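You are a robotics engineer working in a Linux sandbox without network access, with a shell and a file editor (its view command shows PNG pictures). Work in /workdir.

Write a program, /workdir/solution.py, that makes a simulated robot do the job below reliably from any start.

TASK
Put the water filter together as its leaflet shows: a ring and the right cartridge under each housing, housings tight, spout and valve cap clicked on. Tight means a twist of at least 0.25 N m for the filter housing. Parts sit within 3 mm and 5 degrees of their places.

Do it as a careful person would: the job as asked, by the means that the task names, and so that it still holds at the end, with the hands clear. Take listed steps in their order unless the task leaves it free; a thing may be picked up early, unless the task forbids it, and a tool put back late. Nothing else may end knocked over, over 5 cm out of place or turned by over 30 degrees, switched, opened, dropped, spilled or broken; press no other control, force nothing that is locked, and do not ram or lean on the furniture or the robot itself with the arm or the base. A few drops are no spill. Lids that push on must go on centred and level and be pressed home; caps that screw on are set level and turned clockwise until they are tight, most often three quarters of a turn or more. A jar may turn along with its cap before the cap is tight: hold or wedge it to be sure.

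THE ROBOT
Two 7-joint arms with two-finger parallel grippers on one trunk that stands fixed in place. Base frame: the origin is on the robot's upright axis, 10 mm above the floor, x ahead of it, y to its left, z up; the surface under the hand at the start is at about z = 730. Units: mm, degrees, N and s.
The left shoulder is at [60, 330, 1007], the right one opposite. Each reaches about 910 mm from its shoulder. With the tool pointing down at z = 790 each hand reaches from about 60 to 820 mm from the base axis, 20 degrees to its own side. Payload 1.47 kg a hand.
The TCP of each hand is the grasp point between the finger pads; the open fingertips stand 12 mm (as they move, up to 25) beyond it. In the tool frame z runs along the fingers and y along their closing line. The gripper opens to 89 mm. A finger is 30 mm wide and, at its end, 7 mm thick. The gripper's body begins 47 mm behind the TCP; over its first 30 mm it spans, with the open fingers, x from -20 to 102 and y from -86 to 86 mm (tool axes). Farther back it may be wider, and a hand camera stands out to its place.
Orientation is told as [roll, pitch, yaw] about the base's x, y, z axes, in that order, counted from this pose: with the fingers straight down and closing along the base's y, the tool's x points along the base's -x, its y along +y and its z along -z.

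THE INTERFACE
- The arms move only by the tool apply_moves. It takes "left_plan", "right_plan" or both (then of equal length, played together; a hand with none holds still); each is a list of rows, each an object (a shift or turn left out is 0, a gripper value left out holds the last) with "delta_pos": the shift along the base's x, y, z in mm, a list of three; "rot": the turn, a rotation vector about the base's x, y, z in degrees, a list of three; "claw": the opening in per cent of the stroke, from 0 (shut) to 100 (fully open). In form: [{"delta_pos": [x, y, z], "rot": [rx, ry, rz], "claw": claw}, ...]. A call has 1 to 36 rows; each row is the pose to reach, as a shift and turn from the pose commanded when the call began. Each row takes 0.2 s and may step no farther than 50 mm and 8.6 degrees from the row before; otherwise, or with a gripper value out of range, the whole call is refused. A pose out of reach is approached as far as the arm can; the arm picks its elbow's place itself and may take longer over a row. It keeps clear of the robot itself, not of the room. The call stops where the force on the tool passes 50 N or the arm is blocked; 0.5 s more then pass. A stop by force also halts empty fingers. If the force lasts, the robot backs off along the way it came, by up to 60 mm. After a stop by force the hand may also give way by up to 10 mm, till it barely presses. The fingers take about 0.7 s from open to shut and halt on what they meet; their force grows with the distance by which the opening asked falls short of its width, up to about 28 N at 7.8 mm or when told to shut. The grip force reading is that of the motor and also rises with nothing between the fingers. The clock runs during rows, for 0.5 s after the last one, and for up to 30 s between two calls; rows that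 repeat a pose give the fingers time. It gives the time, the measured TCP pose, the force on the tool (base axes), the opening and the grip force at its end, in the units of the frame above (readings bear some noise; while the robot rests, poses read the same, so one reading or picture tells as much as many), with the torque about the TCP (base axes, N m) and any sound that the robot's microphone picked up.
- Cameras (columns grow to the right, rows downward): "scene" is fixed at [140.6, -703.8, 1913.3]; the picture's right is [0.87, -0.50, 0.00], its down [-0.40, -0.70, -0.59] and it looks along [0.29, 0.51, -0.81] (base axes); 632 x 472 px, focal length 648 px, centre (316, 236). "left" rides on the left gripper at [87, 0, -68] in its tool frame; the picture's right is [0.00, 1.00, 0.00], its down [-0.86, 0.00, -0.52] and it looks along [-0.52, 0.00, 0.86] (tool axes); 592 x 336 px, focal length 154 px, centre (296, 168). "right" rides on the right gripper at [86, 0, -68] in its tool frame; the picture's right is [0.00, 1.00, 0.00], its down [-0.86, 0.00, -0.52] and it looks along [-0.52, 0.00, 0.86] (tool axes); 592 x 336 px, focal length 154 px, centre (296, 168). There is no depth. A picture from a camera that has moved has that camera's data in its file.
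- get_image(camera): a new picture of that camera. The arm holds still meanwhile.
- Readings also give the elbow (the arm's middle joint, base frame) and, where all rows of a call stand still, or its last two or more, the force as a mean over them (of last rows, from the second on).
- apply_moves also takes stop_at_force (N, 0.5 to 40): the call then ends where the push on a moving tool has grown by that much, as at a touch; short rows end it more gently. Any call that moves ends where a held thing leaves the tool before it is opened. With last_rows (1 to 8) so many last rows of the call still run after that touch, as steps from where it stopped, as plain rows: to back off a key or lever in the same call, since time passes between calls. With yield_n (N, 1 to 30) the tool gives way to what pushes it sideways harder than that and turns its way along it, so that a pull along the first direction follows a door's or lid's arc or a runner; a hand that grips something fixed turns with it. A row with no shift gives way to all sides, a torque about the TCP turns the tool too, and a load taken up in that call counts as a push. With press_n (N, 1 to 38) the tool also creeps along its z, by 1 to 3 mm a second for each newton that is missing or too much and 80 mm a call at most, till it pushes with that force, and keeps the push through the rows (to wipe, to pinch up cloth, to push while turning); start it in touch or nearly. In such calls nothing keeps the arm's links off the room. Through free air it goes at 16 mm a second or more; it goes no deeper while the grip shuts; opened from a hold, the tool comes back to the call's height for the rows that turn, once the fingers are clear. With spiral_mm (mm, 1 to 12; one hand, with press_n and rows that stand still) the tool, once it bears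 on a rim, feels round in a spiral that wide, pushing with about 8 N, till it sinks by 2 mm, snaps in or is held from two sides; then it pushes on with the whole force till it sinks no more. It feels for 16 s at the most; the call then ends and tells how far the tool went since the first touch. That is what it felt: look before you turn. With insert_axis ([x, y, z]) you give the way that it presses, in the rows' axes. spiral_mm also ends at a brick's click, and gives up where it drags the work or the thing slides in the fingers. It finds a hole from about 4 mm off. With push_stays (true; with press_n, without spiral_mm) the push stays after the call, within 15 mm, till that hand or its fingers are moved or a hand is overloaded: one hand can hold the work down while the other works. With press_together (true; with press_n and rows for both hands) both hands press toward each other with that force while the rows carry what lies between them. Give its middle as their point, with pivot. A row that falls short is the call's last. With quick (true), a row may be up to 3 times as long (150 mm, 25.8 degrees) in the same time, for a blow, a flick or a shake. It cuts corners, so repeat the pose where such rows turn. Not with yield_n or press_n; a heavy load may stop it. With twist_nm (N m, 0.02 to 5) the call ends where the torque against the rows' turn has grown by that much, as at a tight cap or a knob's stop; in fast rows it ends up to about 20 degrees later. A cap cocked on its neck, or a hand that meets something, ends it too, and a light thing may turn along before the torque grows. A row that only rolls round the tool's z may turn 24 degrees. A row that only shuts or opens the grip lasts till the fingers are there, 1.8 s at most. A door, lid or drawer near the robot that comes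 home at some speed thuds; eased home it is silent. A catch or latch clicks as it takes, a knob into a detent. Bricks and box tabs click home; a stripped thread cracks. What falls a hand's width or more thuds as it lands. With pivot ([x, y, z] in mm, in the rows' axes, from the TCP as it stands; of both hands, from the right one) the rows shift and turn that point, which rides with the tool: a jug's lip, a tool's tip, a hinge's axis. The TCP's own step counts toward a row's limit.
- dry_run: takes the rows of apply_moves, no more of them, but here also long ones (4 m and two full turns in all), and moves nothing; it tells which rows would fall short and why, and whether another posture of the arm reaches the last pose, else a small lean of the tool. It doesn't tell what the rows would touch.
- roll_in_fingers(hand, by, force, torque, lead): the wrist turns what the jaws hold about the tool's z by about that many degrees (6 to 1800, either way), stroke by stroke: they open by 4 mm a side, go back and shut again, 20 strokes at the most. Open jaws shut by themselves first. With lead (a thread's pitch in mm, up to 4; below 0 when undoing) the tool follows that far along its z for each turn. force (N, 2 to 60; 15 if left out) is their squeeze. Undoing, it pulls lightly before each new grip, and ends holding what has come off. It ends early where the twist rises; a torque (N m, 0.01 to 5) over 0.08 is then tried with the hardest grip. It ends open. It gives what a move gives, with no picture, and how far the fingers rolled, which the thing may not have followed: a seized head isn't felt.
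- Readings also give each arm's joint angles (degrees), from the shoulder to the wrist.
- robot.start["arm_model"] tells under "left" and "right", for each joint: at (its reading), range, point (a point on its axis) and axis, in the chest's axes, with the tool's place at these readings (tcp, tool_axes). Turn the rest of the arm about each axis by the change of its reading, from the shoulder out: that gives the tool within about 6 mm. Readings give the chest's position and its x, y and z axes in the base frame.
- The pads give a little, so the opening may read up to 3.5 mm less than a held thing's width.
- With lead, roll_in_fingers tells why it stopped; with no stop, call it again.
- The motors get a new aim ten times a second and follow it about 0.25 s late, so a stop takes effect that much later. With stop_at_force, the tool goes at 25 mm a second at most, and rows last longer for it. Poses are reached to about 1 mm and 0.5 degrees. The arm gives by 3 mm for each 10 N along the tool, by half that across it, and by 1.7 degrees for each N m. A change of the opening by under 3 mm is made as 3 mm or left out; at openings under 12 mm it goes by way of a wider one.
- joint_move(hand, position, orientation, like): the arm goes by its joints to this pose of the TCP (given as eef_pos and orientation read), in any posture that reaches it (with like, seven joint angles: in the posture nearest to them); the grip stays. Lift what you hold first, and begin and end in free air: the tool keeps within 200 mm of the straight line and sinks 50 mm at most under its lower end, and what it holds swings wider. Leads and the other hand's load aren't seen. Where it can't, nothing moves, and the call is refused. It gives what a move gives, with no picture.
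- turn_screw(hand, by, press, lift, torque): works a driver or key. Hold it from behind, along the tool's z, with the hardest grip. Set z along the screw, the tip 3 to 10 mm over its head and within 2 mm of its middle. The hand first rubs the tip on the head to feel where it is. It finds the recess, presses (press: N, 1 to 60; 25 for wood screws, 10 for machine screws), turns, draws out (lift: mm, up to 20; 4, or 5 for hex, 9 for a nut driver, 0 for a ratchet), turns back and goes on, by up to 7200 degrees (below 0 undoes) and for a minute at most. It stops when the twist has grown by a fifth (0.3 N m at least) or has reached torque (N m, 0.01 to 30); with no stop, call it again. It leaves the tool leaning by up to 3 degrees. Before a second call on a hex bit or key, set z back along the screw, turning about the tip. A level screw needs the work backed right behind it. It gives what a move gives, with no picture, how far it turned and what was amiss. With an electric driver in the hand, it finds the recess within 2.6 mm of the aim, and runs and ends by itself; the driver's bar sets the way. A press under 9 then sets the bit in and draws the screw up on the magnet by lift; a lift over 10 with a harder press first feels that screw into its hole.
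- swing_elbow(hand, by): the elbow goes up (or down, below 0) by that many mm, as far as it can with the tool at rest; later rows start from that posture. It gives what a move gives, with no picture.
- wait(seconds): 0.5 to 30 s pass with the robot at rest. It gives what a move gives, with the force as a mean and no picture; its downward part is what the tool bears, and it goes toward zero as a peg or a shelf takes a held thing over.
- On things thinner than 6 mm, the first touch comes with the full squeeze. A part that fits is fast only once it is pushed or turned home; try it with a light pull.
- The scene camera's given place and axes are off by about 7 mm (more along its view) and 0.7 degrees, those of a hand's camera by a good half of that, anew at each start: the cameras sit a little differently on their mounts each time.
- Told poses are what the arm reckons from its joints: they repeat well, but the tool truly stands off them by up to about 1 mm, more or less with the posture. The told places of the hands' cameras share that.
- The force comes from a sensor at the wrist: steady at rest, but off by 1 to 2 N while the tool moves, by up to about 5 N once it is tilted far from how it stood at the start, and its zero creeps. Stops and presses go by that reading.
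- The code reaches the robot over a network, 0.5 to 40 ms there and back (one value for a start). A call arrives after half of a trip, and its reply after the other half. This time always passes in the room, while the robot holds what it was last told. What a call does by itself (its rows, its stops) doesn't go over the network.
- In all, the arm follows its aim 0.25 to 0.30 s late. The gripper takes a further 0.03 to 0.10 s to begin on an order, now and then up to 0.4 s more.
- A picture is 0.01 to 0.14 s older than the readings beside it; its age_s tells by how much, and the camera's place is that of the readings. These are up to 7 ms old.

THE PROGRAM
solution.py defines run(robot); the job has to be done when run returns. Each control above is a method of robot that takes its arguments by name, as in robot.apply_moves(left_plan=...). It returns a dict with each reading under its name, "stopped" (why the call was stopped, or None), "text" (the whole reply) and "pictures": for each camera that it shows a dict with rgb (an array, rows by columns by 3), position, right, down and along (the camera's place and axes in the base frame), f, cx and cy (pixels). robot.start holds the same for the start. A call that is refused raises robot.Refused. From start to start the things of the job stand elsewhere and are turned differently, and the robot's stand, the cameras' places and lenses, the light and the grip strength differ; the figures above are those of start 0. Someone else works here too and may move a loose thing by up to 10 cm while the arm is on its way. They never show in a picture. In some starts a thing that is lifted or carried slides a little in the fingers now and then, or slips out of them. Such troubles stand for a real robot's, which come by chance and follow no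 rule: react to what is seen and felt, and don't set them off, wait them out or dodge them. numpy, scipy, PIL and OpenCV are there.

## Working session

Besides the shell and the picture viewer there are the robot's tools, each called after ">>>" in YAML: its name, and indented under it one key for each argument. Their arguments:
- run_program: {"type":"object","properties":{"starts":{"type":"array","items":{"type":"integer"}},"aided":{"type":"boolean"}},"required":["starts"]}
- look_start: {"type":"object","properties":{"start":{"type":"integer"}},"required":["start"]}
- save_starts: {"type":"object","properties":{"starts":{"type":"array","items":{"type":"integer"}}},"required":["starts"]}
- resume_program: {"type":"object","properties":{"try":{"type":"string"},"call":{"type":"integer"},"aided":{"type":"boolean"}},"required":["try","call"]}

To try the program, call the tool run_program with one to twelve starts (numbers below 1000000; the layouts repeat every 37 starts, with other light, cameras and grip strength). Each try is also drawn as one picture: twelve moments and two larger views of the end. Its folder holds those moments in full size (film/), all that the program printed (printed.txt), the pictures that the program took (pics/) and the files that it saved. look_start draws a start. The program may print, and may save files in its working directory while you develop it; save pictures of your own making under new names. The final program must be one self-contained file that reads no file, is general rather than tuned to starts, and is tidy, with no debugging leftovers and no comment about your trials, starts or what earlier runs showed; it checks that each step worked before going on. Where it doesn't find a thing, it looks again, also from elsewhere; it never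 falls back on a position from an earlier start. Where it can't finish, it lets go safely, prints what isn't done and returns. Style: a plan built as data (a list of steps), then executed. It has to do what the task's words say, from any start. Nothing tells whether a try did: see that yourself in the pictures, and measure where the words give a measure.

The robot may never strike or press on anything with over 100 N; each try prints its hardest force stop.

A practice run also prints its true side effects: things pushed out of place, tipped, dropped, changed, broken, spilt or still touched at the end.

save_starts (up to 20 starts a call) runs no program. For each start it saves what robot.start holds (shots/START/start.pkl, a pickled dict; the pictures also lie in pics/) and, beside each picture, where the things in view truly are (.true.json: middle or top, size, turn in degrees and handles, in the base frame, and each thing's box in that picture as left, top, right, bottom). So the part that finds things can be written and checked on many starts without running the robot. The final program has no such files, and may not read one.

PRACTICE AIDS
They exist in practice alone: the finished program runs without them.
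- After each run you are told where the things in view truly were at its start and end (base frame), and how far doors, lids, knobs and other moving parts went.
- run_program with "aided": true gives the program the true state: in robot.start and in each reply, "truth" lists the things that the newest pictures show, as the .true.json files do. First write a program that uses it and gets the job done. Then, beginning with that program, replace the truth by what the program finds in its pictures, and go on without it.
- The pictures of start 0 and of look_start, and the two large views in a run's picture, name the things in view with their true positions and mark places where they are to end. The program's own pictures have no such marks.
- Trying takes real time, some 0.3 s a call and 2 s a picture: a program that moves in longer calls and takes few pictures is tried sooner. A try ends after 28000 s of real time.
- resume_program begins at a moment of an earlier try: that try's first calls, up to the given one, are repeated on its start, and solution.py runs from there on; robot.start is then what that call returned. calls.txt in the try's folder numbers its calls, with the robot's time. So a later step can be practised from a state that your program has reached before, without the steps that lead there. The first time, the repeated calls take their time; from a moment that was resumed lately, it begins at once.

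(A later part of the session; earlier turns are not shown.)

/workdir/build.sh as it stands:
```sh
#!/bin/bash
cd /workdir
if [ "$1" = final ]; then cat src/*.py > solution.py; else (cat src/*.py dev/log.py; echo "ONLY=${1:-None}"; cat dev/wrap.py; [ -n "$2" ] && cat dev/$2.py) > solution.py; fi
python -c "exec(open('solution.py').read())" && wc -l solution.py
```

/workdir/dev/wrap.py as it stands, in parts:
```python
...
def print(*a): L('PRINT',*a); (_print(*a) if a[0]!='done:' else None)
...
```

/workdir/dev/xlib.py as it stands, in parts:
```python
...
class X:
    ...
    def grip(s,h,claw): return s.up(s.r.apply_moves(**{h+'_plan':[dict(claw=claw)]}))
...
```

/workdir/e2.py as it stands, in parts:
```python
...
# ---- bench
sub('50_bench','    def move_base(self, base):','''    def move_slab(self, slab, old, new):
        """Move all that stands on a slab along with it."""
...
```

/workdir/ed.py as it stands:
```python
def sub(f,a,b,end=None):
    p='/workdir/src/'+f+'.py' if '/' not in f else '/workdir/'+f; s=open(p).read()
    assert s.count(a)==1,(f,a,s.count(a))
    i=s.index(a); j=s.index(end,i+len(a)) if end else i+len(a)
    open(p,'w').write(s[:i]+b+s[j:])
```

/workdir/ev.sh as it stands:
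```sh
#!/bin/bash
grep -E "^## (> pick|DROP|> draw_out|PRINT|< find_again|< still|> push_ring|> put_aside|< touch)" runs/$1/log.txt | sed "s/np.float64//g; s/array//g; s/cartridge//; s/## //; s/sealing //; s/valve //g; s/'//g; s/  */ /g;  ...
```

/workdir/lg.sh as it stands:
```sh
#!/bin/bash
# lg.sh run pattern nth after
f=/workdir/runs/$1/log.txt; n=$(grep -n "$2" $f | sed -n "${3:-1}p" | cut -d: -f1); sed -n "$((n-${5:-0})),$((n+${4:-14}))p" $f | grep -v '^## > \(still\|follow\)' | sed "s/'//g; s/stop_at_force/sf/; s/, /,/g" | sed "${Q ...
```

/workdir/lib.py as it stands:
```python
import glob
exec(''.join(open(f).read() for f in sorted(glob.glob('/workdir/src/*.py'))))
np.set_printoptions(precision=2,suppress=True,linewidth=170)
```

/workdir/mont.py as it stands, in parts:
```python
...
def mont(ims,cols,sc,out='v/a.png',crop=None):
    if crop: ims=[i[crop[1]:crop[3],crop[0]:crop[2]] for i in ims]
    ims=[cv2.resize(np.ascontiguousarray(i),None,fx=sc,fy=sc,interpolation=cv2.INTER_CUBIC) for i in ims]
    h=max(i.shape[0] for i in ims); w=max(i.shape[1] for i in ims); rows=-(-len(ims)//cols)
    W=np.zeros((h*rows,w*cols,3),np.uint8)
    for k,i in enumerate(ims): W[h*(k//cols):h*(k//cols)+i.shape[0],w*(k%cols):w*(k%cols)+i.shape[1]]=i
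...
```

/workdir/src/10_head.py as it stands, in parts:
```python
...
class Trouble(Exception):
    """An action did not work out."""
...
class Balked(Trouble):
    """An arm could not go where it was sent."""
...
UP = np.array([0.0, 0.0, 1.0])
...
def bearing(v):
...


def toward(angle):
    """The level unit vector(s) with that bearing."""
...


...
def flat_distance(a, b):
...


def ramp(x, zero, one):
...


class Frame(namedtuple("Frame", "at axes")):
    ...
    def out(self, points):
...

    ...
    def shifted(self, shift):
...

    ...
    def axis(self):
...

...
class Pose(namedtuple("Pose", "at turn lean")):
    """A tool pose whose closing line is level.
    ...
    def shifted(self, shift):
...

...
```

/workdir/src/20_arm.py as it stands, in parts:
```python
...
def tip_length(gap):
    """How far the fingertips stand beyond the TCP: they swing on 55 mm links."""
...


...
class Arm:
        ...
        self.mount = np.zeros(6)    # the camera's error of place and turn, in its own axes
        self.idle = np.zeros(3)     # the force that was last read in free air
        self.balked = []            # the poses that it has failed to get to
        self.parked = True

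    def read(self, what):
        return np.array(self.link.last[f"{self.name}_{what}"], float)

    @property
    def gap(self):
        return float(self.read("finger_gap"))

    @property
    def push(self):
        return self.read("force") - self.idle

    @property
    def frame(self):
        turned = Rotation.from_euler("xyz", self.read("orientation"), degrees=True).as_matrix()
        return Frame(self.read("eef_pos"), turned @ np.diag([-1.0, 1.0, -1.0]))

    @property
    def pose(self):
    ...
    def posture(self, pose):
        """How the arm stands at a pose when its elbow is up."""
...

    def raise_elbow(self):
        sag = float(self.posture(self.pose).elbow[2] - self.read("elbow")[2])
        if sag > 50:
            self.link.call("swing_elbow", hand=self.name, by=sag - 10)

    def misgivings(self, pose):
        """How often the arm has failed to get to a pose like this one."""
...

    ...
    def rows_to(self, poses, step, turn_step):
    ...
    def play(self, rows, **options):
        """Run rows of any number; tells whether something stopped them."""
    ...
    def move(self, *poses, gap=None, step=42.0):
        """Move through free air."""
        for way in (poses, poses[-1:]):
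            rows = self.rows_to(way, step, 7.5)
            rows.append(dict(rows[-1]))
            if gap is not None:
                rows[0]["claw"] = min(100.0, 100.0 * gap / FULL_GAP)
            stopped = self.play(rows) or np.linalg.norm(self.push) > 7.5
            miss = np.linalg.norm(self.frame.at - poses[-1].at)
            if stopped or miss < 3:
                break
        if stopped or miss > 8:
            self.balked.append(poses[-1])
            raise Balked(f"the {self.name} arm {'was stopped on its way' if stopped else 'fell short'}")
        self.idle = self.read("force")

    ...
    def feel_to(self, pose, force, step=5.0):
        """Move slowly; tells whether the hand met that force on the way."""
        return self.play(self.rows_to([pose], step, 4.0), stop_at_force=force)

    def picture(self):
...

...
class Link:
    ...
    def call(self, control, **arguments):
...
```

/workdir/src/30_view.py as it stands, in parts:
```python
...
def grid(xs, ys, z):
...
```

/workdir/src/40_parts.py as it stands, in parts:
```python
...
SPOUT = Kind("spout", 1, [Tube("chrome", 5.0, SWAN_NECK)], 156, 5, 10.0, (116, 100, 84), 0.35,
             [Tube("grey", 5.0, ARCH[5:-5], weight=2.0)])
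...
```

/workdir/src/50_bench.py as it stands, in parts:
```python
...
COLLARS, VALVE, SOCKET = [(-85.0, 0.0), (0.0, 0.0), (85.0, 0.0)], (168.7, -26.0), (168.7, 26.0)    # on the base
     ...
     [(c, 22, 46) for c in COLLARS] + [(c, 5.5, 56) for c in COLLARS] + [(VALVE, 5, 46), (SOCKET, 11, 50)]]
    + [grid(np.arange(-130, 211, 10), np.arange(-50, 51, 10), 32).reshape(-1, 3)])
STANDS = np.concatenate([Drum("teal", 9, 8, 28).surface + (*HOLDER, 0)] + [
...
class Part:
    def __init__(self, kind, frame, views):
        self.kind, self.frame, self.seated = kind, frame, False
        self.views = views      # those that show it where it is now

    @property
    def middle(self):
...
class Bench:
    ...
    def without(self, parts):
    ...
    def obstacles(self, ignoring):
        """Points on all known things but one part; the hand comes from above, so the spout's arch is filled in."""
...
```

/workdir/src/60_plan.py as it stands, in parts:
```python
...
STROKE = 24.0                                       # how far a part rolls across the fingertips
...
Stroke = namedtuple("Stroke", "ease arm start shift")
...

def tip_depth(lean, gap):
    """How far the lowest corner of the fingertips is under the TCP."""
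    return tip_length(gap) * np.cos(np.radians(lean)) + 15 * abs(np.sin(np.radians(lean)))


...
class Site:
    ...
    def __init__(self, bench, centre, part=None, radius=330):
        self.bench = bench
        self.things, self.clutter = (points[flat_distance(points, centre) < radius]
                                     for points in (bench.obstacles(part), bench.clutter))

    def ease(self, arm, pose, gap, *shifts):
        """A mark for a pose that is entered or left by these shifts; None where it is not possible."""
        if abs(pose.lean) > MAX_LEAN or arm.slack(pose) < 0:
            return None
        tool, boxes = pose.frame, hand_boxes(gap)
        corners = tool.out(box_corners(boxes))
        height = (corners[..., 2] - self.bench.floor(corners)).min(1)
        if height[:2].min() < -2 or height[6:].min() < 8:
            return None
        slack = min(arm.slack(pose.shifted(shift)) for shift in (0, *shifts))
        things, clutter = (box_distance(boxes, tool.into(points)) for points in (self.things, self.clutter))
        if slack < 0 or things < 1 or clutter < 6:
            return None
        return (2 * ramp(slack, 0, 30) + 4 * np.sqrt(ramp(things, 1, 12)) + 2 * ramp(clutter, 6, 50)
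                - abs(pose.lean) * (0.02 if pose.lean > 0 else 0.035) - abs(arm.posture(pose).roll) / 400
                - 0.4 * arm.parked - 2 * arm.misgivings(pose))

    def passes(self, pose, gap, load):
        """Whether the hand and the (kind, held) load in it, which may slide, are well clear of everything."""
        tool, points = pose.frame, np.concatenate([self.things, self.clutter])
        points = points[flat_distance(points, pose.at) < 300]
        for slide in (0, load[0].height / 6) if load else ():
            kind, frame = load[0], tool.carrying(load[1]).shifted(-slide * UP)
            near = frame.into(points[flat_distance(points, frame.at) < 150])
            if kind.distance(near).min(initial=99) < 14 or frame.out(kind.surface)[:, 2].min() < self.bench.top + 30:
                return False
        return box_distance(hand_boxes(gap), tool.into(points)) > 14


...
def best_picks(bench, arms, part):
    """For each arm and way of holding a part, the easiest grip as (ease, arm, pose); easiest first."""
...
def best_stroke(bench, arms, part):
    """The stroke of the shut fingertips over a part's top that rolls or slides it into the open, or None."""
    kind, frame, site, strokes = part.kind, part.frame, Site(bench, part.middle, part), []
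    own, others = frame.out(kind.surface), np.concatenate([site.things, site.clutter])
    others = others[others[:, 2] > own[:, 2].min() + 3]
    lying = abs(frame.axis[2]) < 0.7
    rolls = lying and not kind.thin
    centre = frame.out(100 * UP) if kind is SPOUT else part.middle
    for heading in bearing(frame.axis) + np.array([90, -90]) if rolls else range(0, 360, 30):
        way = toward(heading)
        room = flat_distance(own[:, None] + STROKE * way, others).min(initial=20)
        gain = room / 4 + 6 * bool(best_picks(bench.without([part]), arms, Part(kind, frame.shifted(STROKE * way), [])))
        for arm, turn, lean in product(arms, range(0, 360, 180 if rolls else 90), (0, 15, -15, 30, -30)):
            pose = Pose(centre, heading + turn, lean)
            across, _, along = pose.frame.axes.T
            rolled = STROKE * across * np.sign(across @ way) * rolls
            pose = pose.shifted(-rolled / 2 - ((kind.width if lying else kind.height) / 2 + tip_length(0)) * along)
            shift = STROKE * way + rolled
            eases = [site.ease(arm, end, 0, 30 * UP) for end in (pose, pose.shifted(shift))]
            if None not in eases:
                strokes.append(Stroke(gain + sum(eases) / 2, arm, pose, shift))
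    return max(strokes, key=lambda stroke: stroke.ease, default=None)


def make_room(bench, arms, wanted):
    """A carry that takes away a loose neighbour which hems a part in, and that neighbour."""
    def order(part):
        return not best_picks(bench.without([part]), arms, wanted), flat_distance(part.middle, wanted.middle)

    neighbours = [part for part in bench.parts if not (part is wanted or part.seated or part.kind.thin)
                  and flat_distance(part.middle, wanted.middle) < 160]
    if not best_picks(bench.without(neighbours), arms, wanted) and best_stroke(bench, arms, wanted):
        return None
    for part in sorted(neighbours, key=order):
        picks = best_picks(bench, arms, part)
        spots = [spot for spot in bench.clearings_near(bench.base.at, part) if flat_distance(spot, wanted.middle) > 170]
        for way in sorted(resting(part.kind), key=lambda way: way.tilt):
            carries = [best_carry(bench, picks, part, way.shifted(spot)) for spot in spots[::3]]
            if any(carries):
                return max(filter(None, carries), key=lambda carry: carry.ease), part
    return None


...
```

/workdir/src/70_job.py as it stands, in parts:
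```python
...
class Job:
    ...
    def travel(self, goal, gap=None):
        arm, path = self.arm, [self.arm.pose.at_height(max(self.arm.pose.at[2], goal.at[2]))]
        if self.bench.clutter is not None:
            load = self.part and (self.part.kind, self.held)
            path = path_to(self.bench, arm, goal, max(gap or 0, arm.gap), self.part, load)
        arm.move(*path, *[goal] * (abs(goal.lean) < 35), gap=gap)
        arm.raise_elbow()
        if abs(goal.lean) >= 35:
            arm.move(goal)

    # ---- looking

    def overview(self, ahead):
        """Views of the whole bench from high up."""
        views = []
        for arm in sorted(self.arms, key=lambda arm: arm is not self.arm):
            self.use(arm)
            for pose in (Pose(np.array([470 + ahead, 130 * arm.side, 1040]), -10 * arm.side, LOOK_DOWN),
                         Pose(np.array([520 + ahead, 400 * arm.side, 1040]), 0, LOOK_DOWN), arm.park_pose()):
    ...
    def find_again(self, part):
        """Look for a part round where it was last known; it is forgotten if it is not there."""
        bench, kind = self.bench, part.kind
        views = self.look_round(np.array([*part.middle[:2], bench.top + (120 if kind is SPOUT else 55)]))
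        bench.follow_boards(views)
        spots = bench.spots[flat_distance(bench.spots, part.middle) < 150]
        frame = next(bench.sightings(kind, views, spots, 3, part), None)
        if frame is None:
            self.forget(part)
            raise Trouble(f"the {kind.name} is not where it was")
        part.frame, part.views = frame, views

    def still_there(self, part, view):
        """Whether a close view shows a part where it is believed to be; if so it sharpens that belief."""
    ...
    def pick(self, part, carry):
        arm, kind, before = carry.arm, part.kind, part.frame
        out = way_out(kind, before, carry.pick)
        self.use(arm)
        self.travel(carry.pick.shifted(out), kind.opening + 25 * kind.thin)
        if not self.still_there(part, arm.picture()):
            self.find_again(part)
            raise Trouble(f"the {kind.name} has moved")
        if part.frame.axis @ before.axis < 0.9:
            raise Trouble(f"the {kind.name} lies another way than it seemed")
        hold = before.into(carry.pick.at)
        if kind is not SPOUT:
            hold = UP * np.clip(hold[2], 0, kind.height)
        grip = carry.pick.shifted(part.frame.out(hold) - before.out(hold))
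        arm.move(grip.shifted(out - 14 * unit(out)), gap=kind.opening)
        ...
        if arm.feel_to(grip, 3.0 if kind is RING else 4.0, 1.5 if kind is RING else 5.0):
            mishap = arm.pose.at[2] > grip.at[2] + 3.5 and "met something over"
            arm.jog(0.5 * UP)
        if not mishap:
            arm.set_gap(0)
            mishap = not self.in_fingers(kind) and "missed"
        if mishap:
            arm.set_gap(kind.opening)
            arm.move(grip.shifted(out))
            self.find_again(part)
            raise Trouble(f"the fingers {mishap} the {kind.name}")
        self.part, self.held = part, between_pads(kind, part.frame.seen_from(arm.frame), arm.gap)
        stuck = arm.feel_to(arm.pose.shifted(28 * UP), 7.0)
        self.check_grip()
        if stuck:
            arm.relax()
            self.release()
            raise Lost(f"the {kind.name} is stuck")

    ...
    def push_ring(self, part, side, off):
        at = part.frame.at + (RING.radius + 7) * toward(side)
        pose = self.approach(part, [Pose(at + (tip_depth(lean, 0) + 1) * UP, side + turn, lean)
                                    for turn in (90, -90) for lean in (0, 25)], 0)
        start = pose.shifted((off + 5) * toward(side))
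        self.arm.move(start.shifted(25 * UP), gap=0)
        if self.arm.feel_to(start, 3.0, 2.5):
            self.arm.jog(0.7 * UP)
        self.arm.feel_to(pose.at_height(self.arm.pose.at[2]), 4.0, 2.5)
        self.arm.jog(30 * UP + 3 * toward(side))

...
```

```bash
cd /workdir && export OMP_NUM_THREADS=1 PYTHONPATH=/workdir && cat > /tmp/e.py <<'EOF'
from ed import sub
# --- arm
sub('20_arm','''    def raise_elbow(self):
        sag = float(self.posture(self.pose).elbow[2] - self.read("elbow")[2])
        if sag > 50:
            self.link.call("swing_elbow", hand=self.name, by=sag - 10)
''','''    def raise_elbow(self, allowed_sag):
        sag = float(self.posture(self.pose).elbow[2] - self.read("elbow")[2])
        if sag > allowed_sag:
            self.link.call("swing_elbow", hand=self.name, by=sag - allowed_sag / 5)

    def balk(self, pose, how):
        self.balked.append(pose)
        raise Balked(f"the {self.name} arm {how}")
''')
sub('20_arm','''            stopped = self.play(rows) or np.linalg.norm(self.push) > 7.5''','''            stopped = self.play(rows) or self.has_leant or np.linalg.norm(self.push) > 7.5''')
sub('20_arm','''            self.balked.append(poses[-1])
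            raise Balked(f"the {self.name} arm {'was stopped on its way' if stopped else 'fell short'}")''','''            self.balk(poses[-1], "was stopped on its way" if stopped else "fell short")''')
sub('20_arm','''        return self.play(self.rows_to([pose], step, 4.0), stop_at_force=force)
''','''        met = self.play(self.rows_to([pose], step, 4.0), stop_at_force=force)
        if self.has_leant:
            self.balk(pose, "has touched something")
        return met
''')
sub('20_arm','''    @property
    def frame(self):
        turned =''','''    @property
    def has_leant(self):
        return "leant on" in self.link.last["text"]

    @property
    def frame(self):
        turned =''')
# --- bench
sub('50_bench','''    + [grid(np.arange(-130, 211, 10), np.arange(-50, 51, 10), 32).reshape(-1, 3)])''','''    + [22 * toward(np.arange(0, 360, 10.0)) + (*collar, 46) for collar in COLLARS]
    + [grid(np.arange(-130, 211, 10), np.arange(-50, 51, 10), 32).reshape(-1, 3)])''')
sub('50_bench','''        self.views = views      # those that show it where it is now
''','''        self.views = views      # those that show it where it is now
        self.confirmed = False  # whether it has been sought again, and found in the same place
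''')
# --- plan
sub('60_plan','''def tip_depth(''','''def segment_distance(start, end, points):
    line = end - start
    share = np.clip((points - start) @ line / (line @ line), 0, 1)
    return np.linalg.norm(points - start - share[:, None] * line, axis=1).min(initial=1e3)


def tip_depth(''')
sub('60_plan','''                                     for points in (bench.obstacles(part), bench.clutter))
''','''                                     for points in (bench.obstacles(part), bench.clutter))
        self.all = np.concatenate([self.things, self.clutter])
        self.tall = self.all[self.all[:, 2] > bench.top + 85]
''')
sub('60_plan','''        if slack < 0 or things < 1 or clutter < 6:
''','''        posture = arm.posture(pose)
        forearm = segment_distance(posture.wrist, posture.elbow, self.tall)
        if slack < 0 or things < 1 or clutter < 6 or forearm < 80:
            return None
        return (2 * ramp(slack, 0, 30) + 4 * np.sqrt(ramp(things, 1, 12)) + 2 * ramp(clutter, 6, 50)
                - 6 * ramp(forearm, 150, 100) - abs(pose.lean) * (0.02 if pose.lean > 0 else 0.035)
                - abs(posture.roll) / 400 - 0.4 * arm.parked - 2 * arm.misgivings(pose))

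''','    def passes(')
sub('60_plan','''        tool, points = pose.frame, np.concatenate([self.things, self.clutter])
        points = points[flat_distance(points, pose.at) < 300]
''','''        tool, points = pose.frame, self.all[flat_distance(self.all, pose.at) < 300]
''')
sub('60_plan','''    own, others = frame.out(kind.surface), np.concatenate([site.things, site.clutter])
''','''    own, lying = frame.out(kind.surface), abs(frame.axis[2]) < 0.7
    others = site.all[site.all[:, 2] > own[:, 2].min() + 3]
    centre = frame.out(100 * UP) if kind is SPOUT else part.middle
    reach = (kind.width if lying else kind.height) / 2 + tip_length(0)
    rolling = [(bearing(frame.axis) + side, turn, 0) for side, turn in product((90, -90), (0, 180))]
    sliding = product(bench.base.yaw + np.arange(0, 360, 45), range(0, 360, 90), (0, 11, -11))
    for rolls, ways in ((True, rolling if lying and not kind.thin else []), (False, sliding)):
        gains = {}
        for (heading, turn, offset), arm, lean in product(ways, arms, (0, 15, -15, 30, -30)):
            way, pose = STROKE * toward(heading), Pose(centre, heading + turn, lean)
            if heading not in gains:
                freed = best_picks(bench.without([part]), arms, Part(kind, frame.shifted(way), []))
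                gains[heading] = flat_distance(own[:, None] + way, others).min(initial=20) / 4 + 6 * bool(freed)
            across, _, along = pose.frame.axes.T
            rolled = STROKE * across * np.sign(across @ way) * rolls
            pose = pose.shifted(offset * across - rolled / 2 - reach * along)
            eases = [site.ease(arm, end, 0, 30 * UP) for end in (pose, pose.shifted(way + rolled))]
            if None not in eases:
                strokes.append(Stroke(gains[heading] + sum(eases) / 2 - abs(offset) / 10, arm, pose, way + rolled))
        if strokes:
            return max(strokes, key=lambda stroke: stroke.ease)
    return None


''','def make_room(')
# --- job
sub('70_job','''        arm.move(*path, *[goal] * (abs(goal.lean) < 35), gap=gap)
''','''        if abs(goal.lean) < 35:
            arm.move(*path, goal, gap=gap)
            arm.raise_elbow(50)
        else:   # the forearm comes low, so the elbow goes up first
            arm.move(*path, gap=gap)
            arm.raise_elbow(15)
            arm.move(goal)

''','    # ---- looking')
sub('70_job','''        part.frame, part.views = frame, views

''','''        part.confirmed = np.linalg.norm(frame.out(kind.middle) - part.middle) < 4
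        part.frame, part.views = frame, views

''')
sub('70_job','''        if not self.still_there(part, arm.picture()):
            self.find_again(part)''','''        if not self.still_there(part, arm.picture()) and not part.confirmed:
            self.find_again(part)''')
sub('70_job','''            arm.move(grip.shifted(out))
            self.find_again(part)''','''            arm.move(grip.shifted(out))
            self.find_again(part)
            arm.balked.append(grip)''')
sub('70_job','''Pose(at + (tip_depth(lean, 0) + 1) * UP, side + turn, lean)
                                    for turn in (90, -90) for lean in (0, 25)], 0)''','''Pose(at + (tip_depth(lean, 0) + 1.2) * UP, side + turn, lean)
                                    for turn in (90, -90, 0, 180) for lean in (0, 25, -20)], 0)''')
EOF
python /tmp/e.py; ./build.sh; W=200 ./lg.sh 020_start9 '> push_ring' 1 8 12
```

```text
108 t204 l 8  -> [369.7,440.0,1037.8] [0.2,25.0,-179.9] F[0.4,-0.2,-0.5] Tz0.0 g88.9/0.1 
109 pic left #31
## > take_stock 
## < take_stock [(cera,[510.0,108.0,797.0],0),(carb,[690.0,101.0,797.0],0),(cott,[605.0,124.0,797.0],0),(hous,[693.0,185.0,799.0],0),(hous,[447.0,179.0,776.0],85),(hous,[604.0,188.0,799.0],0),(seal,[4
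## > centre 
110 t226 l 28  -> [546.1,-189.8,860.0] [-0.1,19.9,-177.1] F[0.2,0.0,-0.5] Tz-0.01 g88.9/0.0 
111 t228 swing l 0 {by: 65.99691749894282} -> [545.7,-191.3,860.1] [-0.1,20.0,-177.1] F[0.2,0.1,-0.8] Tz-0.02 g88.9/0.1 
112 pic left #32
113 t232 l 18  -> [546.5,-189.1,859.7] [0.1,20.1,83.1] F[0.2,0.1,-0.2] Tz0.01 g88.9/0.0 
114 pic left #33
## < follow_base (([ 580.7,-192.5, 771.4]),-4.9,share 0.79,[([580.0,-193.0,771.0],-5.0)])
## > push_ring (np.float64(-86.10054825320614),np.float64(13.596891308766887))
## PRINT ring on collar 2: neither hand reaches the sealing ring
## > recover 
115 t234 l 6  -> [548.0,-175.8,897.4] [0.1,20.1,83.2] F[0.1,0.3,-0.6] Tz0.01 g88.9/0.1 
## > centre 
116 t235 l 4  -> [546.9,-189.3,860.7] [0.0,20.0,83.2] F[0.3,0.1,0.0] Tz-0.01 g88.9/0.0 
117 pic left #34
118 t239 l 18  -> [546.8,-189.8,861.1] [0.0,20.0,-177.0] F[0.1,0.5,-0.4] Tz-0.03 g88.9/0.1 
119 t241 swing l 0 {by: 44.954884271897754} -> [546.7,-190.1,861.0] [0.0,20.0,-177.0] F[0.6,0.4,-0.4] Tz-0.02 g88.9/0.0 Traceback (most recent call last):
  File "<string>", line 1, in <module>
    exec(open('solution.py').read())
    ~~~~^^^^^^^^^^^^^^^^^^^^^^^^^^^^
  File "<string>", line 15, in <module>
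ModuleNotFoundError: No module named 'cv2'
```

```bash
cd /workdir && export OMP_NUM_THREADS=1 && cat > e1.py <<'EOF'
from ed import sub
sub('70_job','''        part.confirmed = np.linalg.norm(frame.out(kind.middle) - part.middle) < 4
''','')
sub('70_job','''            self.find_again(part)
            raise Trouble(f"the {kind.name} has moved")
''','''            self.find_again(part)
            part.confirmed = flat_distance(part.frame.at, before.at) < 4
            raise Trouble(f"the {kind.name} has moved")
        part.confirmed = False
''')
sub('70_job','for turn in (90, -90, 0, 180) for lean','for turn in (90, -90) for lean')
EOF
python e1.py; ./build.sh "[0,1,2,9,10]" d1; python - <<'EOF'
import glob,re,collections
D={}
for f in sorted(glob.glob('runs/*/bench*.pkl')):
    d=f.split('/')[1]; D[int(d.split('start')[1])]=d
print(len(D)); open('layouts.txt','w').write(' '.join(D[k] for k in sorted(D)))
EOF
L=($(cat layouts.txt)); (python t_plan.py ${L[@]:0:18} > /tmp/a.txt &  python t_plan.py ${L[@]:18} > /tmp/b.txt; wait); cat /tmp/a.txt /tmp/b.txt | sed 's/sea /s/g; s/hou /h/g' | cut -c1-220
```

```text
2071 solution.py
37
start0 11 40s sR0 10|sR0 9|sR0 9|cot R10 15|car L10 15|cer R0 15|hL0>-1LIE 5|hL30>-60rest 6|hR0 15|hL42>-54rest 5|hR0 15|hL0>-8LIE 7|hL30>-60rest 7|hL0 15|val R0 13|spo R0 13 psi-180 h116
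start1 11 14s sL0 9|sR0 10|sR0 9|cot L0 15|car L0 15|cer L0 15|hL0 15|hL0 15|hL0 15|val R0 14|spo R0 15 psi-180 h116
start2 11 17s sR0 10|sR0 9|sR0 9|cot R10 14|car L0 15|cer R0 15|hR10 15|hL10 15|hL10 15|val R0 13|spo R42 9 psi-75 h100
start3 11 15s sR0 9|sR0 9|sR0 8|cot L0 14|car L0 15|cer L0 15|hL0 15|hL0 15|hL0 15|val R-15 13|spo R0 15 psi-180 h116
start4 11 16s sL28 9|sR28 9|sR28 8|cot L0 15|car L0 15|cer L0 15|hL0 15|hL0 15|hL-30>61rest 6|hL0 15|val R0 14|spo R20 9 psi-180 h135
start5 11 16s sR0 10|sR0 10|sR0 9|cot L0 15|car L0 15|cer L0 15|hL0 15|hL0 15|hL0 15|val R0 13|spo R42>42rest 8 psi-75 h100|spo L0 15 psi0 h116
start6 11 12s sR0 9|sR0 9|sR0 8|cot L0 15|car L20 14|cer R0 15|hL0 15|hL20 14|hL30 12|val R0 12|spo R0 13 psi-180 h116
start7 11 14s sR0 9|sR0 9|sR28 9|cot L0 15|car L0 15|cer R0 15|hL0 15|hL0 15|hR10 14|val R0 11|spo R0 14 psi-180 h116
start8 11 14s sR0 10|sR0 10|sR0 10|cot R20 14|car L10 15|cer R0 15|hL30 13|hL10 15|hL0 15|val R-30 11|spo R0 15 psi-180 h116
start9 11 21s sR0 9|sR0 9|sR0 9|cot L0 15|car L10 15|cer R0 15|hL0 15|hL20 14|hL-30>56rest 7|hR0 15|val R0 14|spo R42 9 psi-75 h100
start10 11 16s sR0 10|sR0 10|sR28 9|cot R20 14|car L20 14|cer R0 15|hR10 15|hL20 14|hL20 14|val R10 10|spo R42>42rest 6 psi-90 h84|spo R10 15 psi0 h116
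start11 11 19s sR0 9|sR0 9|sR0 9|cot L10 15|car L0 15|cer L0 15|hL10 15|hL0 15|hL0>-4LIE 6|hL30>-60rest 7|hL0 15|val R0 12|spo R0 8 psi-180 h135
start12 11 15s sR0 10|sR0 10|sR0 10|cot R10 15|car L10 15|cer R0 15|hL20 14|hL10 14|hL10 15|val R0 13|spo R0 13 psi180 h116
start13 11 19s sR0 9|sR0 10|sR0 10|cot L0 15|car L0 15|cer L0 15|hL10 15|hL0 15|hL-30>61rest 7|hR0 15|val R0 13|spo R0 13 psi-180 h116
start14 11 25s sR0 9|sR0 9|sR0 9|cot R0 15|car L0 15|cer R0 15|hR10 15|hL0 15|hL0>-4LIE 6|hR55>-35rest 7|hR0 15|val R-15 12|spo R0 15 psi180 h116
start15 11 13s sR0 10|sR0 9|sR0 8|cot L0 15|car L0 15|cer L0 15|hL0 15|hL0 15|hL0 15|val R-15 12|spo R0 15 psi-180 h116
start16 11 14s sR0 10|sR0 9|sR0 9|cot R10 15|car L0 15|cer L0 15|hL20 14|hL10 15|hL0 15|val R0 13|spo R0 14 psi-180 h116
start17 11 19s sR0 9|sR0 9|sR0 9|cot L0 15|car L0 15|cer L0 15|hL0 15|hL0 15|hL0>-3LIE 7|hL30>-60rest 6|hL0 15|val R-15 12|spo R20>19rest 7 psi-180 h147|spo L10 13 psi0 h116
start18 11 14s sR0 10|sR0 10|sR0 9|cot L0 15|car L10 15|cer R10 15|hL0 15|hL0 15|hL20 14|val R-15 12|spo R42 6 psi-90 h84
start19 11 16s sR0 9|sR0 9|sR0 8|cot R0 15|car L0 15|cer R0 15|hL0 15|hL0 15|hL0 14|val R-15 13|spo R0 15 psi-180 h116
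start20 11 13s sR0 9|sR0 9|sR0 9|cot L10 15|car L30 14|cer R10 15|hL10 15|hL10 14|hL20 14|val R10 9|spo R42 7 psi90 h84
start21 11 18s sR0 9|sR0 9|sR0 8|cot R0 15|car L0 15|cer R0 15|hR0 15|hL0 15|hL0 15|val R-15 13|spo R-15 11 psi-180 h100
start22 11 16s sR0 9|sR0 9|sR0 8|cot R0 15|car L0 15|cer L0 15|hL10 15|hL0 15|hL0 15|val R-15 12|spo R0 15 psi-180 h116
start23 11 16s sR0 9|sR0 9|sR0 9|cot R0 15|car L20 14|cer R0 15|hR0 15|hL20 14|hL10 14|val R0 13|spo R0 15 psi-180 h116
start24 11 20s sR0 10|sR0 10|sR0 9|cot L0 15|car L0 15|cer L0 15|hL0 15|hL0 15|hL30>-65rest 4|hR0 15|val R0 13|spo R0 15 psi-180 h116
start25 11 16s sR0 9|sR0 9|sR0 9|cot R0 15|car L20 14|cer R0 15|hR0 15|hR10 14|hL0 15|val R-15 13|spo R0 15 psi180 h116
start26 11 15s sL0 10|sL0 10|sR0 10|cot L0 15|car L0 15|cer L0 15|hL0 15|hL0 15|hL0 15|val R-30 11|spo R-15 14 psi-180 h116
start27 11 30s sR0 10|sR0 9|sR0 9|cot R0 15|car L20 14|cer R0 15|hL10 15|hL-30>61rest 3|hR0 15|hR10>13LIE 7|hR30>-60rest 7|hR0 15|val R0 13|spo R0 15 psi-180 h116
start28 11 22s sR0 10|sR0 10|sR0 9|cot L10 15|car L0 15|cer L0 15|hL10 15|hL0 15|hL0>2LIE 6|hL-30>60rest 6|hL0 15|val R0 12|spo R0 15 psi-180 h116
start29 11 19s sR0 10|sR0 9|sR0 9|cot L0 15|car L0 15|cer L0 15|hL0 15|hL0 15|hL-30>61rest 7|hL0 15|val R0 9|spo R0 15 psi-180 h116
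start30 11 21s sR0 9|sR0 9|sR0 9|cot L0 15|car L0 15|cer L0 15|hL0 15|hL0 15|hL42>-51rest 6|hR0 15|val R-15 13|spo R0 14 psi-180 h116
start31 11 15s sR0 10|sR0 9|sR0 8|cot L0 15|car L0 15|cer R0 15|hL0 15|hL0 15|hL0 15|val R0 13|spo R0 15 psi180 h116
start32 11 17s sL0 10|sR0 10|sR0 10|cot L0 15|car L0 15|cer L0 15|hL0 15|hL0 15|hL-30>63rest 5|hL0 15|val R0 10|spo R0 14 psi-180 h116
start33 11 14s sR0 10|sR0 9|sR0 8|cot L0 15|car L0 15|cer L0 15|hL0 15|hL0 15|hL0 15|val R-15 13|spo R0 15 psi-180 h116
start34 11 14s sR0 10|sR0 10|sR0 9|cot L0 15|car L0 15|cer L0 14|hL0 15|hL0 15|hL0 15|val R0 12|spo R42>42rest 9 psi-90 h84|spo L0 15 psi0 h116
start35 11 23s sR0 10|sR0 10|sR0 10|cot L10 15|car L10 14|cer R0 15|hL10 15|hL10 15|hL-15>-25LIE 7|hL30>-60rest 7|hR0 15|val R10 9|spo R20>19rest 8 psi180 h135|spo R30 9 psi45 h100
start36 11 14s sR0 10|sR0 10|sR0 9|cot L0 15|car L0 15|cer L0 15|hL0 15|hL0 15|hL0 15|val R0 13|spo R-42 9 psi105 h100
```

>>> run_program:
  starts: [0,5,9,21]
  aided: true

```text
start 0: the program ran to its end; ended at 630 s after 300 calls; force stops 0; side effects: none; picture: runs/021_start0/film.png
truly, at the start (base frame, mm): filter base middle [576.0, -68.0, 758.0], turned 127.0 degrees; cotton cartridge middle [577.0, 177.0, 784.0], turned -26.0 degrees; carbon cartridge middle [675.0, 202.0, 784.0], turned -84.0 degrees; ceramic cartridge middle [406.0, 158.0, 776.0], turned 123.0 degrees; sealing ring middle [559.0, -335.0, 748.0], turned -86.0 degrees; sealing ring middle [649.0, -329.0, 748.0], turned -86.0 degrees; sealing ring middle [739.0, -323.0, 748.0], turned -86.0 degrees; filter housing middle [422.0, 258.0, 762.0], turned -174.0 degrees; filter housing middle [596.0, 273.0, 766.0], turned 91.0 degrees; filter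 housing middle [681.0, 279.0, 766.0], turned -157.0 degrees; swan-neck spout middle [707.0, -411.0, 816.0], turned -176.0 degrees; valve cap middle [474.0, -385.0, 740.0], turned -154.0 degrees; seal board middle [652.0, -369.0, 744.0], turned -86.0 degrees; cartridge board middle [581.0, 238.0, 734.0], turned -84.0 degrees
truly, at the end (base frame, mm): filter base middle [576.0, -68.0, 758.0], turned 127.0 degrees; cotton cartridge middle [577.0, 177.0, 784.0], turned -26.0 degrees; carbon cartridge middle [675.0, 202.0, 784.0], turned -84.0 degrees; ceramic cartridge middle [406.0, 158.0, 776.0], turned 123.0 degrees; sealing ring middle [631.0, -229.0, 751.0], turned -76.0 degrees; sealing ring middle [597.0, -95.0, 764.0], turned 63.0 degrees; sealing ring middle [648.0, -163.0, 764.0], turned -70.0 degrees; filter housing middle [422.0, 258.0, 762.0], turned -174.0 degrees; filter housing middle [596.0, 273.0, 766.0], turned 91.0 degrees; filter housing middle [681.0, 279.0, 766.0], turned -157.0 degrees; swan-neck spout middle [708.0, -410.0, 816.0], turned -176.0 degrees; valve cap middle [474.0, -385.0, 740.0], turned -154.0 degrees; peg middle [639.0, 558.0, 771.0], turned -85.0 degrees; thumb nut middle [654.0, 505.0, 746.0], turned -85.0 degrees; seal board middle [652.0, -369.0, 744.0], turned -86.0 degrees; cartridge board middle [581.0, 238.0, 734.0], turned -84.0 degrees
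ring on collar 3: the sealing ring has moved
ring on collar 3: the sealing ring has slipped out
ring on collar 3: the fingers missed the sealing ring
not done: ring on collar 3; valve cap clicked on; spout clicked on

start 5: the program ran to its end; ended at 810 s after 415 calls; force stops 0; side effects: none; picture: runs/021_start5/film.png
truly, at the start (base frame, mm): filter base middle [542.0, -66.0, 761.0], turned 51.0 degrees; cotton cartridge middle [553.0, 209.0, 787.0], turned -86.0 degrees; carbon cartridge middle [618.0, 209.0, 787.0], turned -1.0 degrees; ceramic cartridge middle [439.0, 199.0, 787.0], turned 92.0 degrees; sealing ring middle [498.0, -308.0, 751.0], turned -86.0 degrees; sealing ring middle [588.0, -302.0, 751.0], turned -86.0 degrees; sealing ring middle [678.0, -296.0, 751.0], turned -86.0 degrees; filter housing middle [457.0, 288.0, 789.0], turned -86.0 degrees; filter housing middle [547.0, 294.0, 789.0], turned -86.0 degrees; filter housing middle [637.0, 300.0, 789.0], turned -86.0 degrees; swan-neck spout middle [646.0, -383.0, 819.0], turned -176.0 degrees; valve cap middle [457.0, -396.0, 750.0], turned 138.0 degrees; cartridge board middle [550.0, 254.0, 737.0], turned -86.0 degrees; seal board middle [590.0, -342.0, 747.0], turned -86.0 degrees
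truly, at the end (base frame, mm): filter base middle [542.0, -66.0, 761.0], turned 51.0 degrees; cotton cartridge middle [553.0, 209.0, 787.0], turned -86.0 degrees; carbon cartridge middle [618.0, 209.0, 787.0], turned -1.0 degrees; ceramic cartridge middle [439.0, 199.0, 787.0], turned 92.0 degrees; sealing ring middle [575.0, -27.0, 767.0], turned 0.0 degrees; sealing ring middle [467.0, -159.0, 767.0], turned 37.0 degrees; sealing ring middle [521.0, -93.0, 767.0], turned 170.0 degrees; filter housing middle [457.0, 288.0, 789.0], turned -86.0 degrees; filter housing middle [547.0, 294.0, 789.0], turned -86.0 degrees; filter housing middle [637.0, 300.0, 789.0], turned -86.0 degrees; swan-neck spout middle [630.0, 81.0, 843.0], turned 50.0 degrees; valve cap middle [647.0, 21.0, 778.0], turned -122.0 degrees; seal board middle [587.0, -341.0, 747.0], turned -86.0 degrees; peg middle [637.0, 568.0, 774.0], turned -86.0 degrees; cartridge board middle [550.0, 254.0, 737.0], turned -86.0 degrees; thumb nut middle [651.0, 514.0, 748.0], turned -86.0 degrees

start 9: the program ran to its end; ended at 756 s after 434 calls; force stops 0; side effects: none; picture: runs/021_start9/film.png
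truly, at the start (base frame, mm): filter base middle [580.0, -193.0, 771.0], turned -5.0 degrees; cotton cartridge middle [604.0, 124.0, 797.0], turned 75.0 degrees; carbon cartridge middle [689.0, 100.0, 797.0], turned -92.0 degrees; ceramic cartridge middle [509.0, 108.0, 797.0], turned -92.0 degrees; sealing ring middle [489.0, -397.0, 761.0], turned -92.0 degrees; sealing ring middle [579.0, -400.0, 761.0], turned -92.0 degrees; sealing ring middle [669.0, -404.0, 761.0], turned -92.0 degrees; filter housing middle [447.0, 179.0, 776.0], turned -179.0 degrees; filter housing middle [603.0, 189.0, 799.0], turned -92.0 degrees; filter housing middle [693.0, 185.0, 799.0], turned -92.0 degrees; swan-neck spout middle [628.0, -488.0, 829.0], turned 178.0 degrees; valve cap middle [455.0, -597.0, 753.0], turned 13.0 degrees; cartridge board middle [601.0, 149.0, 747.0], turned -92.0 degrees; seal board middle [577.0, -440.0, 757.0], turned -92.0 degrees
truly, at the end (base frame, mm): filter base middle [580.0, -192.0, 771.0], turned -5.0 degrees; cotton cartridge middle [604.0, 124.0, 797.0], turned 75.0 degrees; carbon cartridge middle [689.0, 100.0, 797.0], turned -92.0 degrees; ceramic cartridge middle [509.0, 108.0, 797.0], turned -92.0 degrees; sealing ring middle [545.0, -190.0, 777.0], turned -125.0 degrees; sealing ring middle [461.0, -183.0, 777.0], turned -21.0 degrees; sealing ring middle [630.0, -196.0, 777.0], turned -67.0 degrees; filter housing middle [447.0, 179.0, 776.0], turned -179.0 degrees; filter housing middle [603.0, 189.0, 799.0], turned -92.0 degrees; filter housing middle [693.0, 185.0, 799.0], turned -92.0 degrees; swan-neck spout middle [751.0, -181.0, 853.0], turned -5.0 degrees; valve cap middle [711.0, -230.0, 788.0], turned 45.0 degrees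; seal board middle [576.0, -440.0, 757.0], turned -93.0 degrees; peg middle [719.0, 455.0, 784.0], turned -92.0 degrees
spout clicked on: the spout has moved

start 21: the program ran to its end; ended at 771 s after 408 calls; force stops 0; side effects: none; picture: runs/021_start21/film.png
truly, at the start (base frame, mm): filter base middle [481.0, -139.0, 760.0], turned 51.0 degrees; cotton cartridge middle [553.0, 98.0, 786.0], turned -101.0 degrees; carbon cartridge middle [641.0, 81.0, 786.0], turned -101.0 degrees; ceramic cartridge middle [460.0, 92.0, 786.0], turned -33.0 degrees; sealing ring middle [370.0, -381.0, 750.0], turned -101.0 degrees; sealing ring middle [458.0, -398.0, 750.0], turned -101.0 degrees; sealing ring middle [547.0, -415.0, 750.0], turned -101.0 degrees; filter housing middle [480.0, 199.0, 788.0], turned -101.0 degrees; filter housing middle [569.0, 182.0, 788.0], turned -101.0 degrees; filter housing middle [657.0, 165.0, 788.0], turned -101.0 degrees; swan-neck spout middle [494.0, -491.0, 818.0], turned 169.0 degrees; valve cap middle [311.0, -446.0, 750.0], turned 114.0 degrees; cartridge board middle [561.0, 142.0, 736.0], turned -101.0 degrees; seal board middle [451.0, -437.0, 746.0], turned -101.0 degrees; filter leaflet middle [824.0, -224.0, 865.0], turned -98.0 degrees; thumb nut middle [722.0, 372.0, 748.0], turned -101.0 degrees
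truly, at the end (base frame, mm): filter base middle [481.0, -139.0, 760.0], turned 51.0 degrees; cotton cartridge middle [553.0, 98.0, 786.0], turned -101.0 degrees; carbon cartridge middle [641.0, 81.0, 786.0], turned -101.0 degrees; ceramic cartridge middle [460.0, 92.0, 786.0], turned -33.0 degrees; sealing ring middle [460.0, -166.0, 766.0], turned -62.0 degrees; sealing ring middle [513.0, -99.0, 766.0], turned -100.0 degrees; sealing ring middle [405.0, -231.0, 766.0], turned -27.0 degrees; filter housing middle [480.0, 199.0, 788.0], turned -101.0 degrees; filter housing middle [569.0, 182.0, 788.0], turned -101.0 degrees; filter housing middle [657.0, 165.0, 788.0], turned -101.0 degrees; swan-neck spout middle [567.0, 10.0, 843.0], turned 52.0 degrees; valve cap middle [586.0, -52.0, 777.0], turned 60.0 degrees; seal board middle [450.0, -436.0, 746.0], turned -100.0 degrees; peg middle [723.0, 427.0, 773.0], turned -101.0 degrees
ring on collar 2: the sealing ring has slipped out
valve cap clicked on: the valve cap lies another way than it seemed
spout clicked on: the spout has moved
```

```bash
cd /workdir && W=170 ./ev.sh 021_start0 | tail -22; grep -c . runs/021_start0/log.txt; grep "take_stock" runs/021_start0/log.txt | tail -2 | cut -c1-600; ls runs/021_start0/pics | tail -45 | head -8
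```

```text
> draw_out (([ 631 , -229, 750]), Pose(at=([ 627, -252, 767]), turn=(4418529667248804), lean=30), ([ -3.4, -23.8, 0. ]))
< still (True, 1.00, ERR [ 0.4 -0.6 -0.2] tilt 41.3/41)
< find (([ 631 , -229, 749]), 1.00, ERR [ 0. -0.9 -1.2] tilt 41.3/41)
> draw_out (([ 631 , -229, 749]), Pose(at=([ 627, -252, 767]), turn=(4418529667248804), lean=30), ([ -3.4, -23.8, 0. ]))
< still (True, 1.00, ERR [ 0.3 -0.6 -0.7] tilt 41.2/41)
< find (([ 631, -230 , 750]), 1.00, ERR [ 0.2 -1. -0.7] tilt 41.4/41)
> draw_out (([ 631, -230 , 750]), Pose(at=([ 628 , -252, 767]), turn=(4418529667248804), lean=30), ([ -3.4, -23.8, 0. ]))
< still (True, 1.00, ERR [ 0.5 -0.6 -0.2] tilt 41.3/41)
< find (([ 631, -229, 750]), 1.00, ERR [ 0.2 -0.8 -0.8] tilt 41.4/41)
> draw_out (([ 631, -229, 750]), Pose(at=([ 628 , -252, 767]), turn=(4418529667248804), lean=30), ([ -3.4, -23.8, 0. ]))
< still (True, 1.00, ERR [ 0.5 -0.6 -0.4] tilt 41.3/41)
< find (([ 631 , -229, 749]), 1.00, ERR [-0. -0.7 -1.3] tilt 41.3/41)
> draw_out (([ 631 , -229, 749]), Pose(at=([ 627, -252, 766]), turn=(4418529667248804), lean=30), ([ -3.4, -23.8, 0. ]))
< still (True, 1.00, ERR [ 0.4 -0.7 -0.8] tilt 41.3/41)
< find (([ 631, -229, 750]), 1.00, ERR [ 0.1 -0.8 -0.8] tilt 41.3/41)
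> draw_out (([ 631, -229, 750]), Pose(at=([ 627, -252, 767]), turn=(4418529667248804), lean=30), ([ -3.4, -23.8, 0. ]))
< still (True, 1.00, ERR [ 0.4 -0.7 -0.5] tilt 41.4/41)
< find (([ 630, -229, 749]), 1.00, ERR [-0.1 -0.9 -1.5] tilt 41.3/41)
> draw_out (([ 630, -229, 749]), Pose(at=([ 627, -252, 766]), turn=(4418529667248804), lean=30), ([ -3.4, -23.8, 0. ]))
< still (True, 1.00, ERR [ 0.3 -0.8 -1. ] tilt 41.2/41)
< find (([ 631, -230, 749]), 1.00, ERR [ 0.1 -1.1 -1.4] tilt 41.1/41)
!! ring on collar 3; cap clicked on; spout clicked on
435
## > take_stock 
## < take_stock [('cera', [407.0, 159.0, 776.0], 0), ('carb', [676.0, 202.0, 784.0], 0), ('cott', [578.0, 178.0, 784.0], 0), ('hous', [682.0, 279.0, 767.0], 91), ('hous', [424.0, 258.0, 763.0], 98), ('hous', [598.0, 272.0, 765.0], 96), ('seal', [634.0, -223.0, 752.0], 46), ('valv', [475.0, -385.0, 740.0], 0), ('spou', [744.0, -409.0, 816.0], 1)]
259_right.png
261_right.json
261_right.png
263_right.json
263_right.png
270_right.json
270_right.png
272_right.json
```

```bash
cd /workdir && W=170 ./ev.sh 021_start0 | head -40 | tail -18; python - <<'EOF'
import cv2,mont,glob
fs=['runs/021_start0/pics/%s_right.png'%n for n in (259,261,263,270)]
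mont.mont([cv2.imread(f) for f in fs],2,1.3)
EOF
W=200 ./lg.sh 021_start0 '> draw_out' 2 12
```

```text
< still (True, 0.99, ERR [ 0.9 -0.2 0.2] tilt 45.8/46)
< find (([ 631, -229, 750]), 1.00, ERR [ 0.4 -0.8 -0.6] tilt 41.5/41)
!! the fingers missed the ring
> draw_out (([ 631, -229, 750]), Pose(at=([ 628, -252, 767]), turn=(4418529667248804), lean=30), ([ -3.4, -23.8, 0. ]))
< still (True, 1.00, ERR [ 0.7 -0.5 -0.2] tilt 41.3/41)
< find (([ 631, -229, 749]), 1.00, ERR [ 0.1 -0.8 -1.1] tilt 41.3/41)
> draw_out (([ 631, -229, 749]), Pose(at=([ 627, -252, 767]), turn=(4418529667248804), lean=30), ([ -3.4, -23.8, 0. ]))
< still (True, 1.00, ERR [ 0.4 -0.7 -0.7] tilt 41.2/41)
< find (([ 631, -229, 750]), 1.00, ERR [ 0.2 -0.9 -0.5] tilt 41.4/41)
> draw_out (([ 631, -229, 750]), Pose(at=([ 628 , -252, 767]), turn=(4418529667248804), lean=30), ([ -3.4, -23.8, 0. ]))
< still (True, 1.00, ERR [ 0.5 -0.8 -0.2] tilt 41.3/41)
< find (([ 631, -229, 750 ]), 1.00, ERR [ 0.1 -0.8 -1. ] tilt 41.4/41)
> draw_out (([ 631, -229, 750 ]), Pose(at=([ 627, -252, 767]), turn=(4418529667248804), lean=30), ([ -3.4, -23.8, 0. ]))
< still (True, 1.00, ERR [ 0.4 -0.7 -0.6] tilt 41.3/41)
< find (([ 631 , -229, 750]), 1.00, ERR [ 0. -0.8 -0.8] tilt 41.3/41)
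> draw_out (([ 631 , -229, 750]), Pose(at=([ 627, -252, 767]), turn=(4418529667248804), lean=30), ([ -3.4, -23.8, 0. ]))
< still (True, 1.00, ERR [ 0.4 -0.6 -0.2] tilt 41.3/41)
< find (([ 631 , -229, 749]), 1.00, ERR [ 0. -0.9 -1.2] tilt 41.3/41)
## > draw_out (([ 631.1,-229.8, 749.9]),Pose(at=([ 627.9,-252.2, 767.2]),turn=np.float64(441.88529667248804),lean=30),([ -3.4,-23.8,  0. ]))
198 t413 r 23  -> [628.1,-252.5,817.1] [0.2,29.9,-98.2] F[-0.6,-0.3,0.4] Tz-0.05 g59.9/0.1 
199 pic right #56
## < still_there (True,1.00,ERR [ 0.4 -0.7 -0.7] tilt 41.2/41)
200 t414 r 2  -> [628.3,-251.7,782.8] [-0.3,30.0,-98.2] F[-0.4,-0.3,0.3] Tz-0.05 g0.0/22.2 
201 t416 r 12 {sf: 2.0} -> [628.9,-252.4,776.3] [0.2,29.9,-98.0] F[-0.4,-0.4,0.4] Tz-0.04 g0.0/22.1 ["STOP 6 (right hand): force
202 t418 r 9 {press_n: 4,sf: 8} -> [625.6,-268.5,763.9] [0.2,29.8,-98.0] F[-0.4,-0.3,0.3] Tz-0.04 g0.0/21.8 
203 t420 r 5  -> [625.3,-268.7,793.8] [0.2,29.8,-98.0] F[-0.4,-0.2,0.3] Tz-0.05 g0.0/22.1 
## > find_again 
204 t422 r 11  -> [632.1,-230.0,870.4] [0.2,0.0,-119.9] F[-0.4,-0.3,0.3] Tz-0.02 g88.8/0.0 
205 pic right #57
206 t426 r 18  -> [630.9,-229.1,870.6] [-0.4,0.2,139.8] F[-0.4,-0.3,0.3] Tz-0.01 g88.8/0.0 
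```

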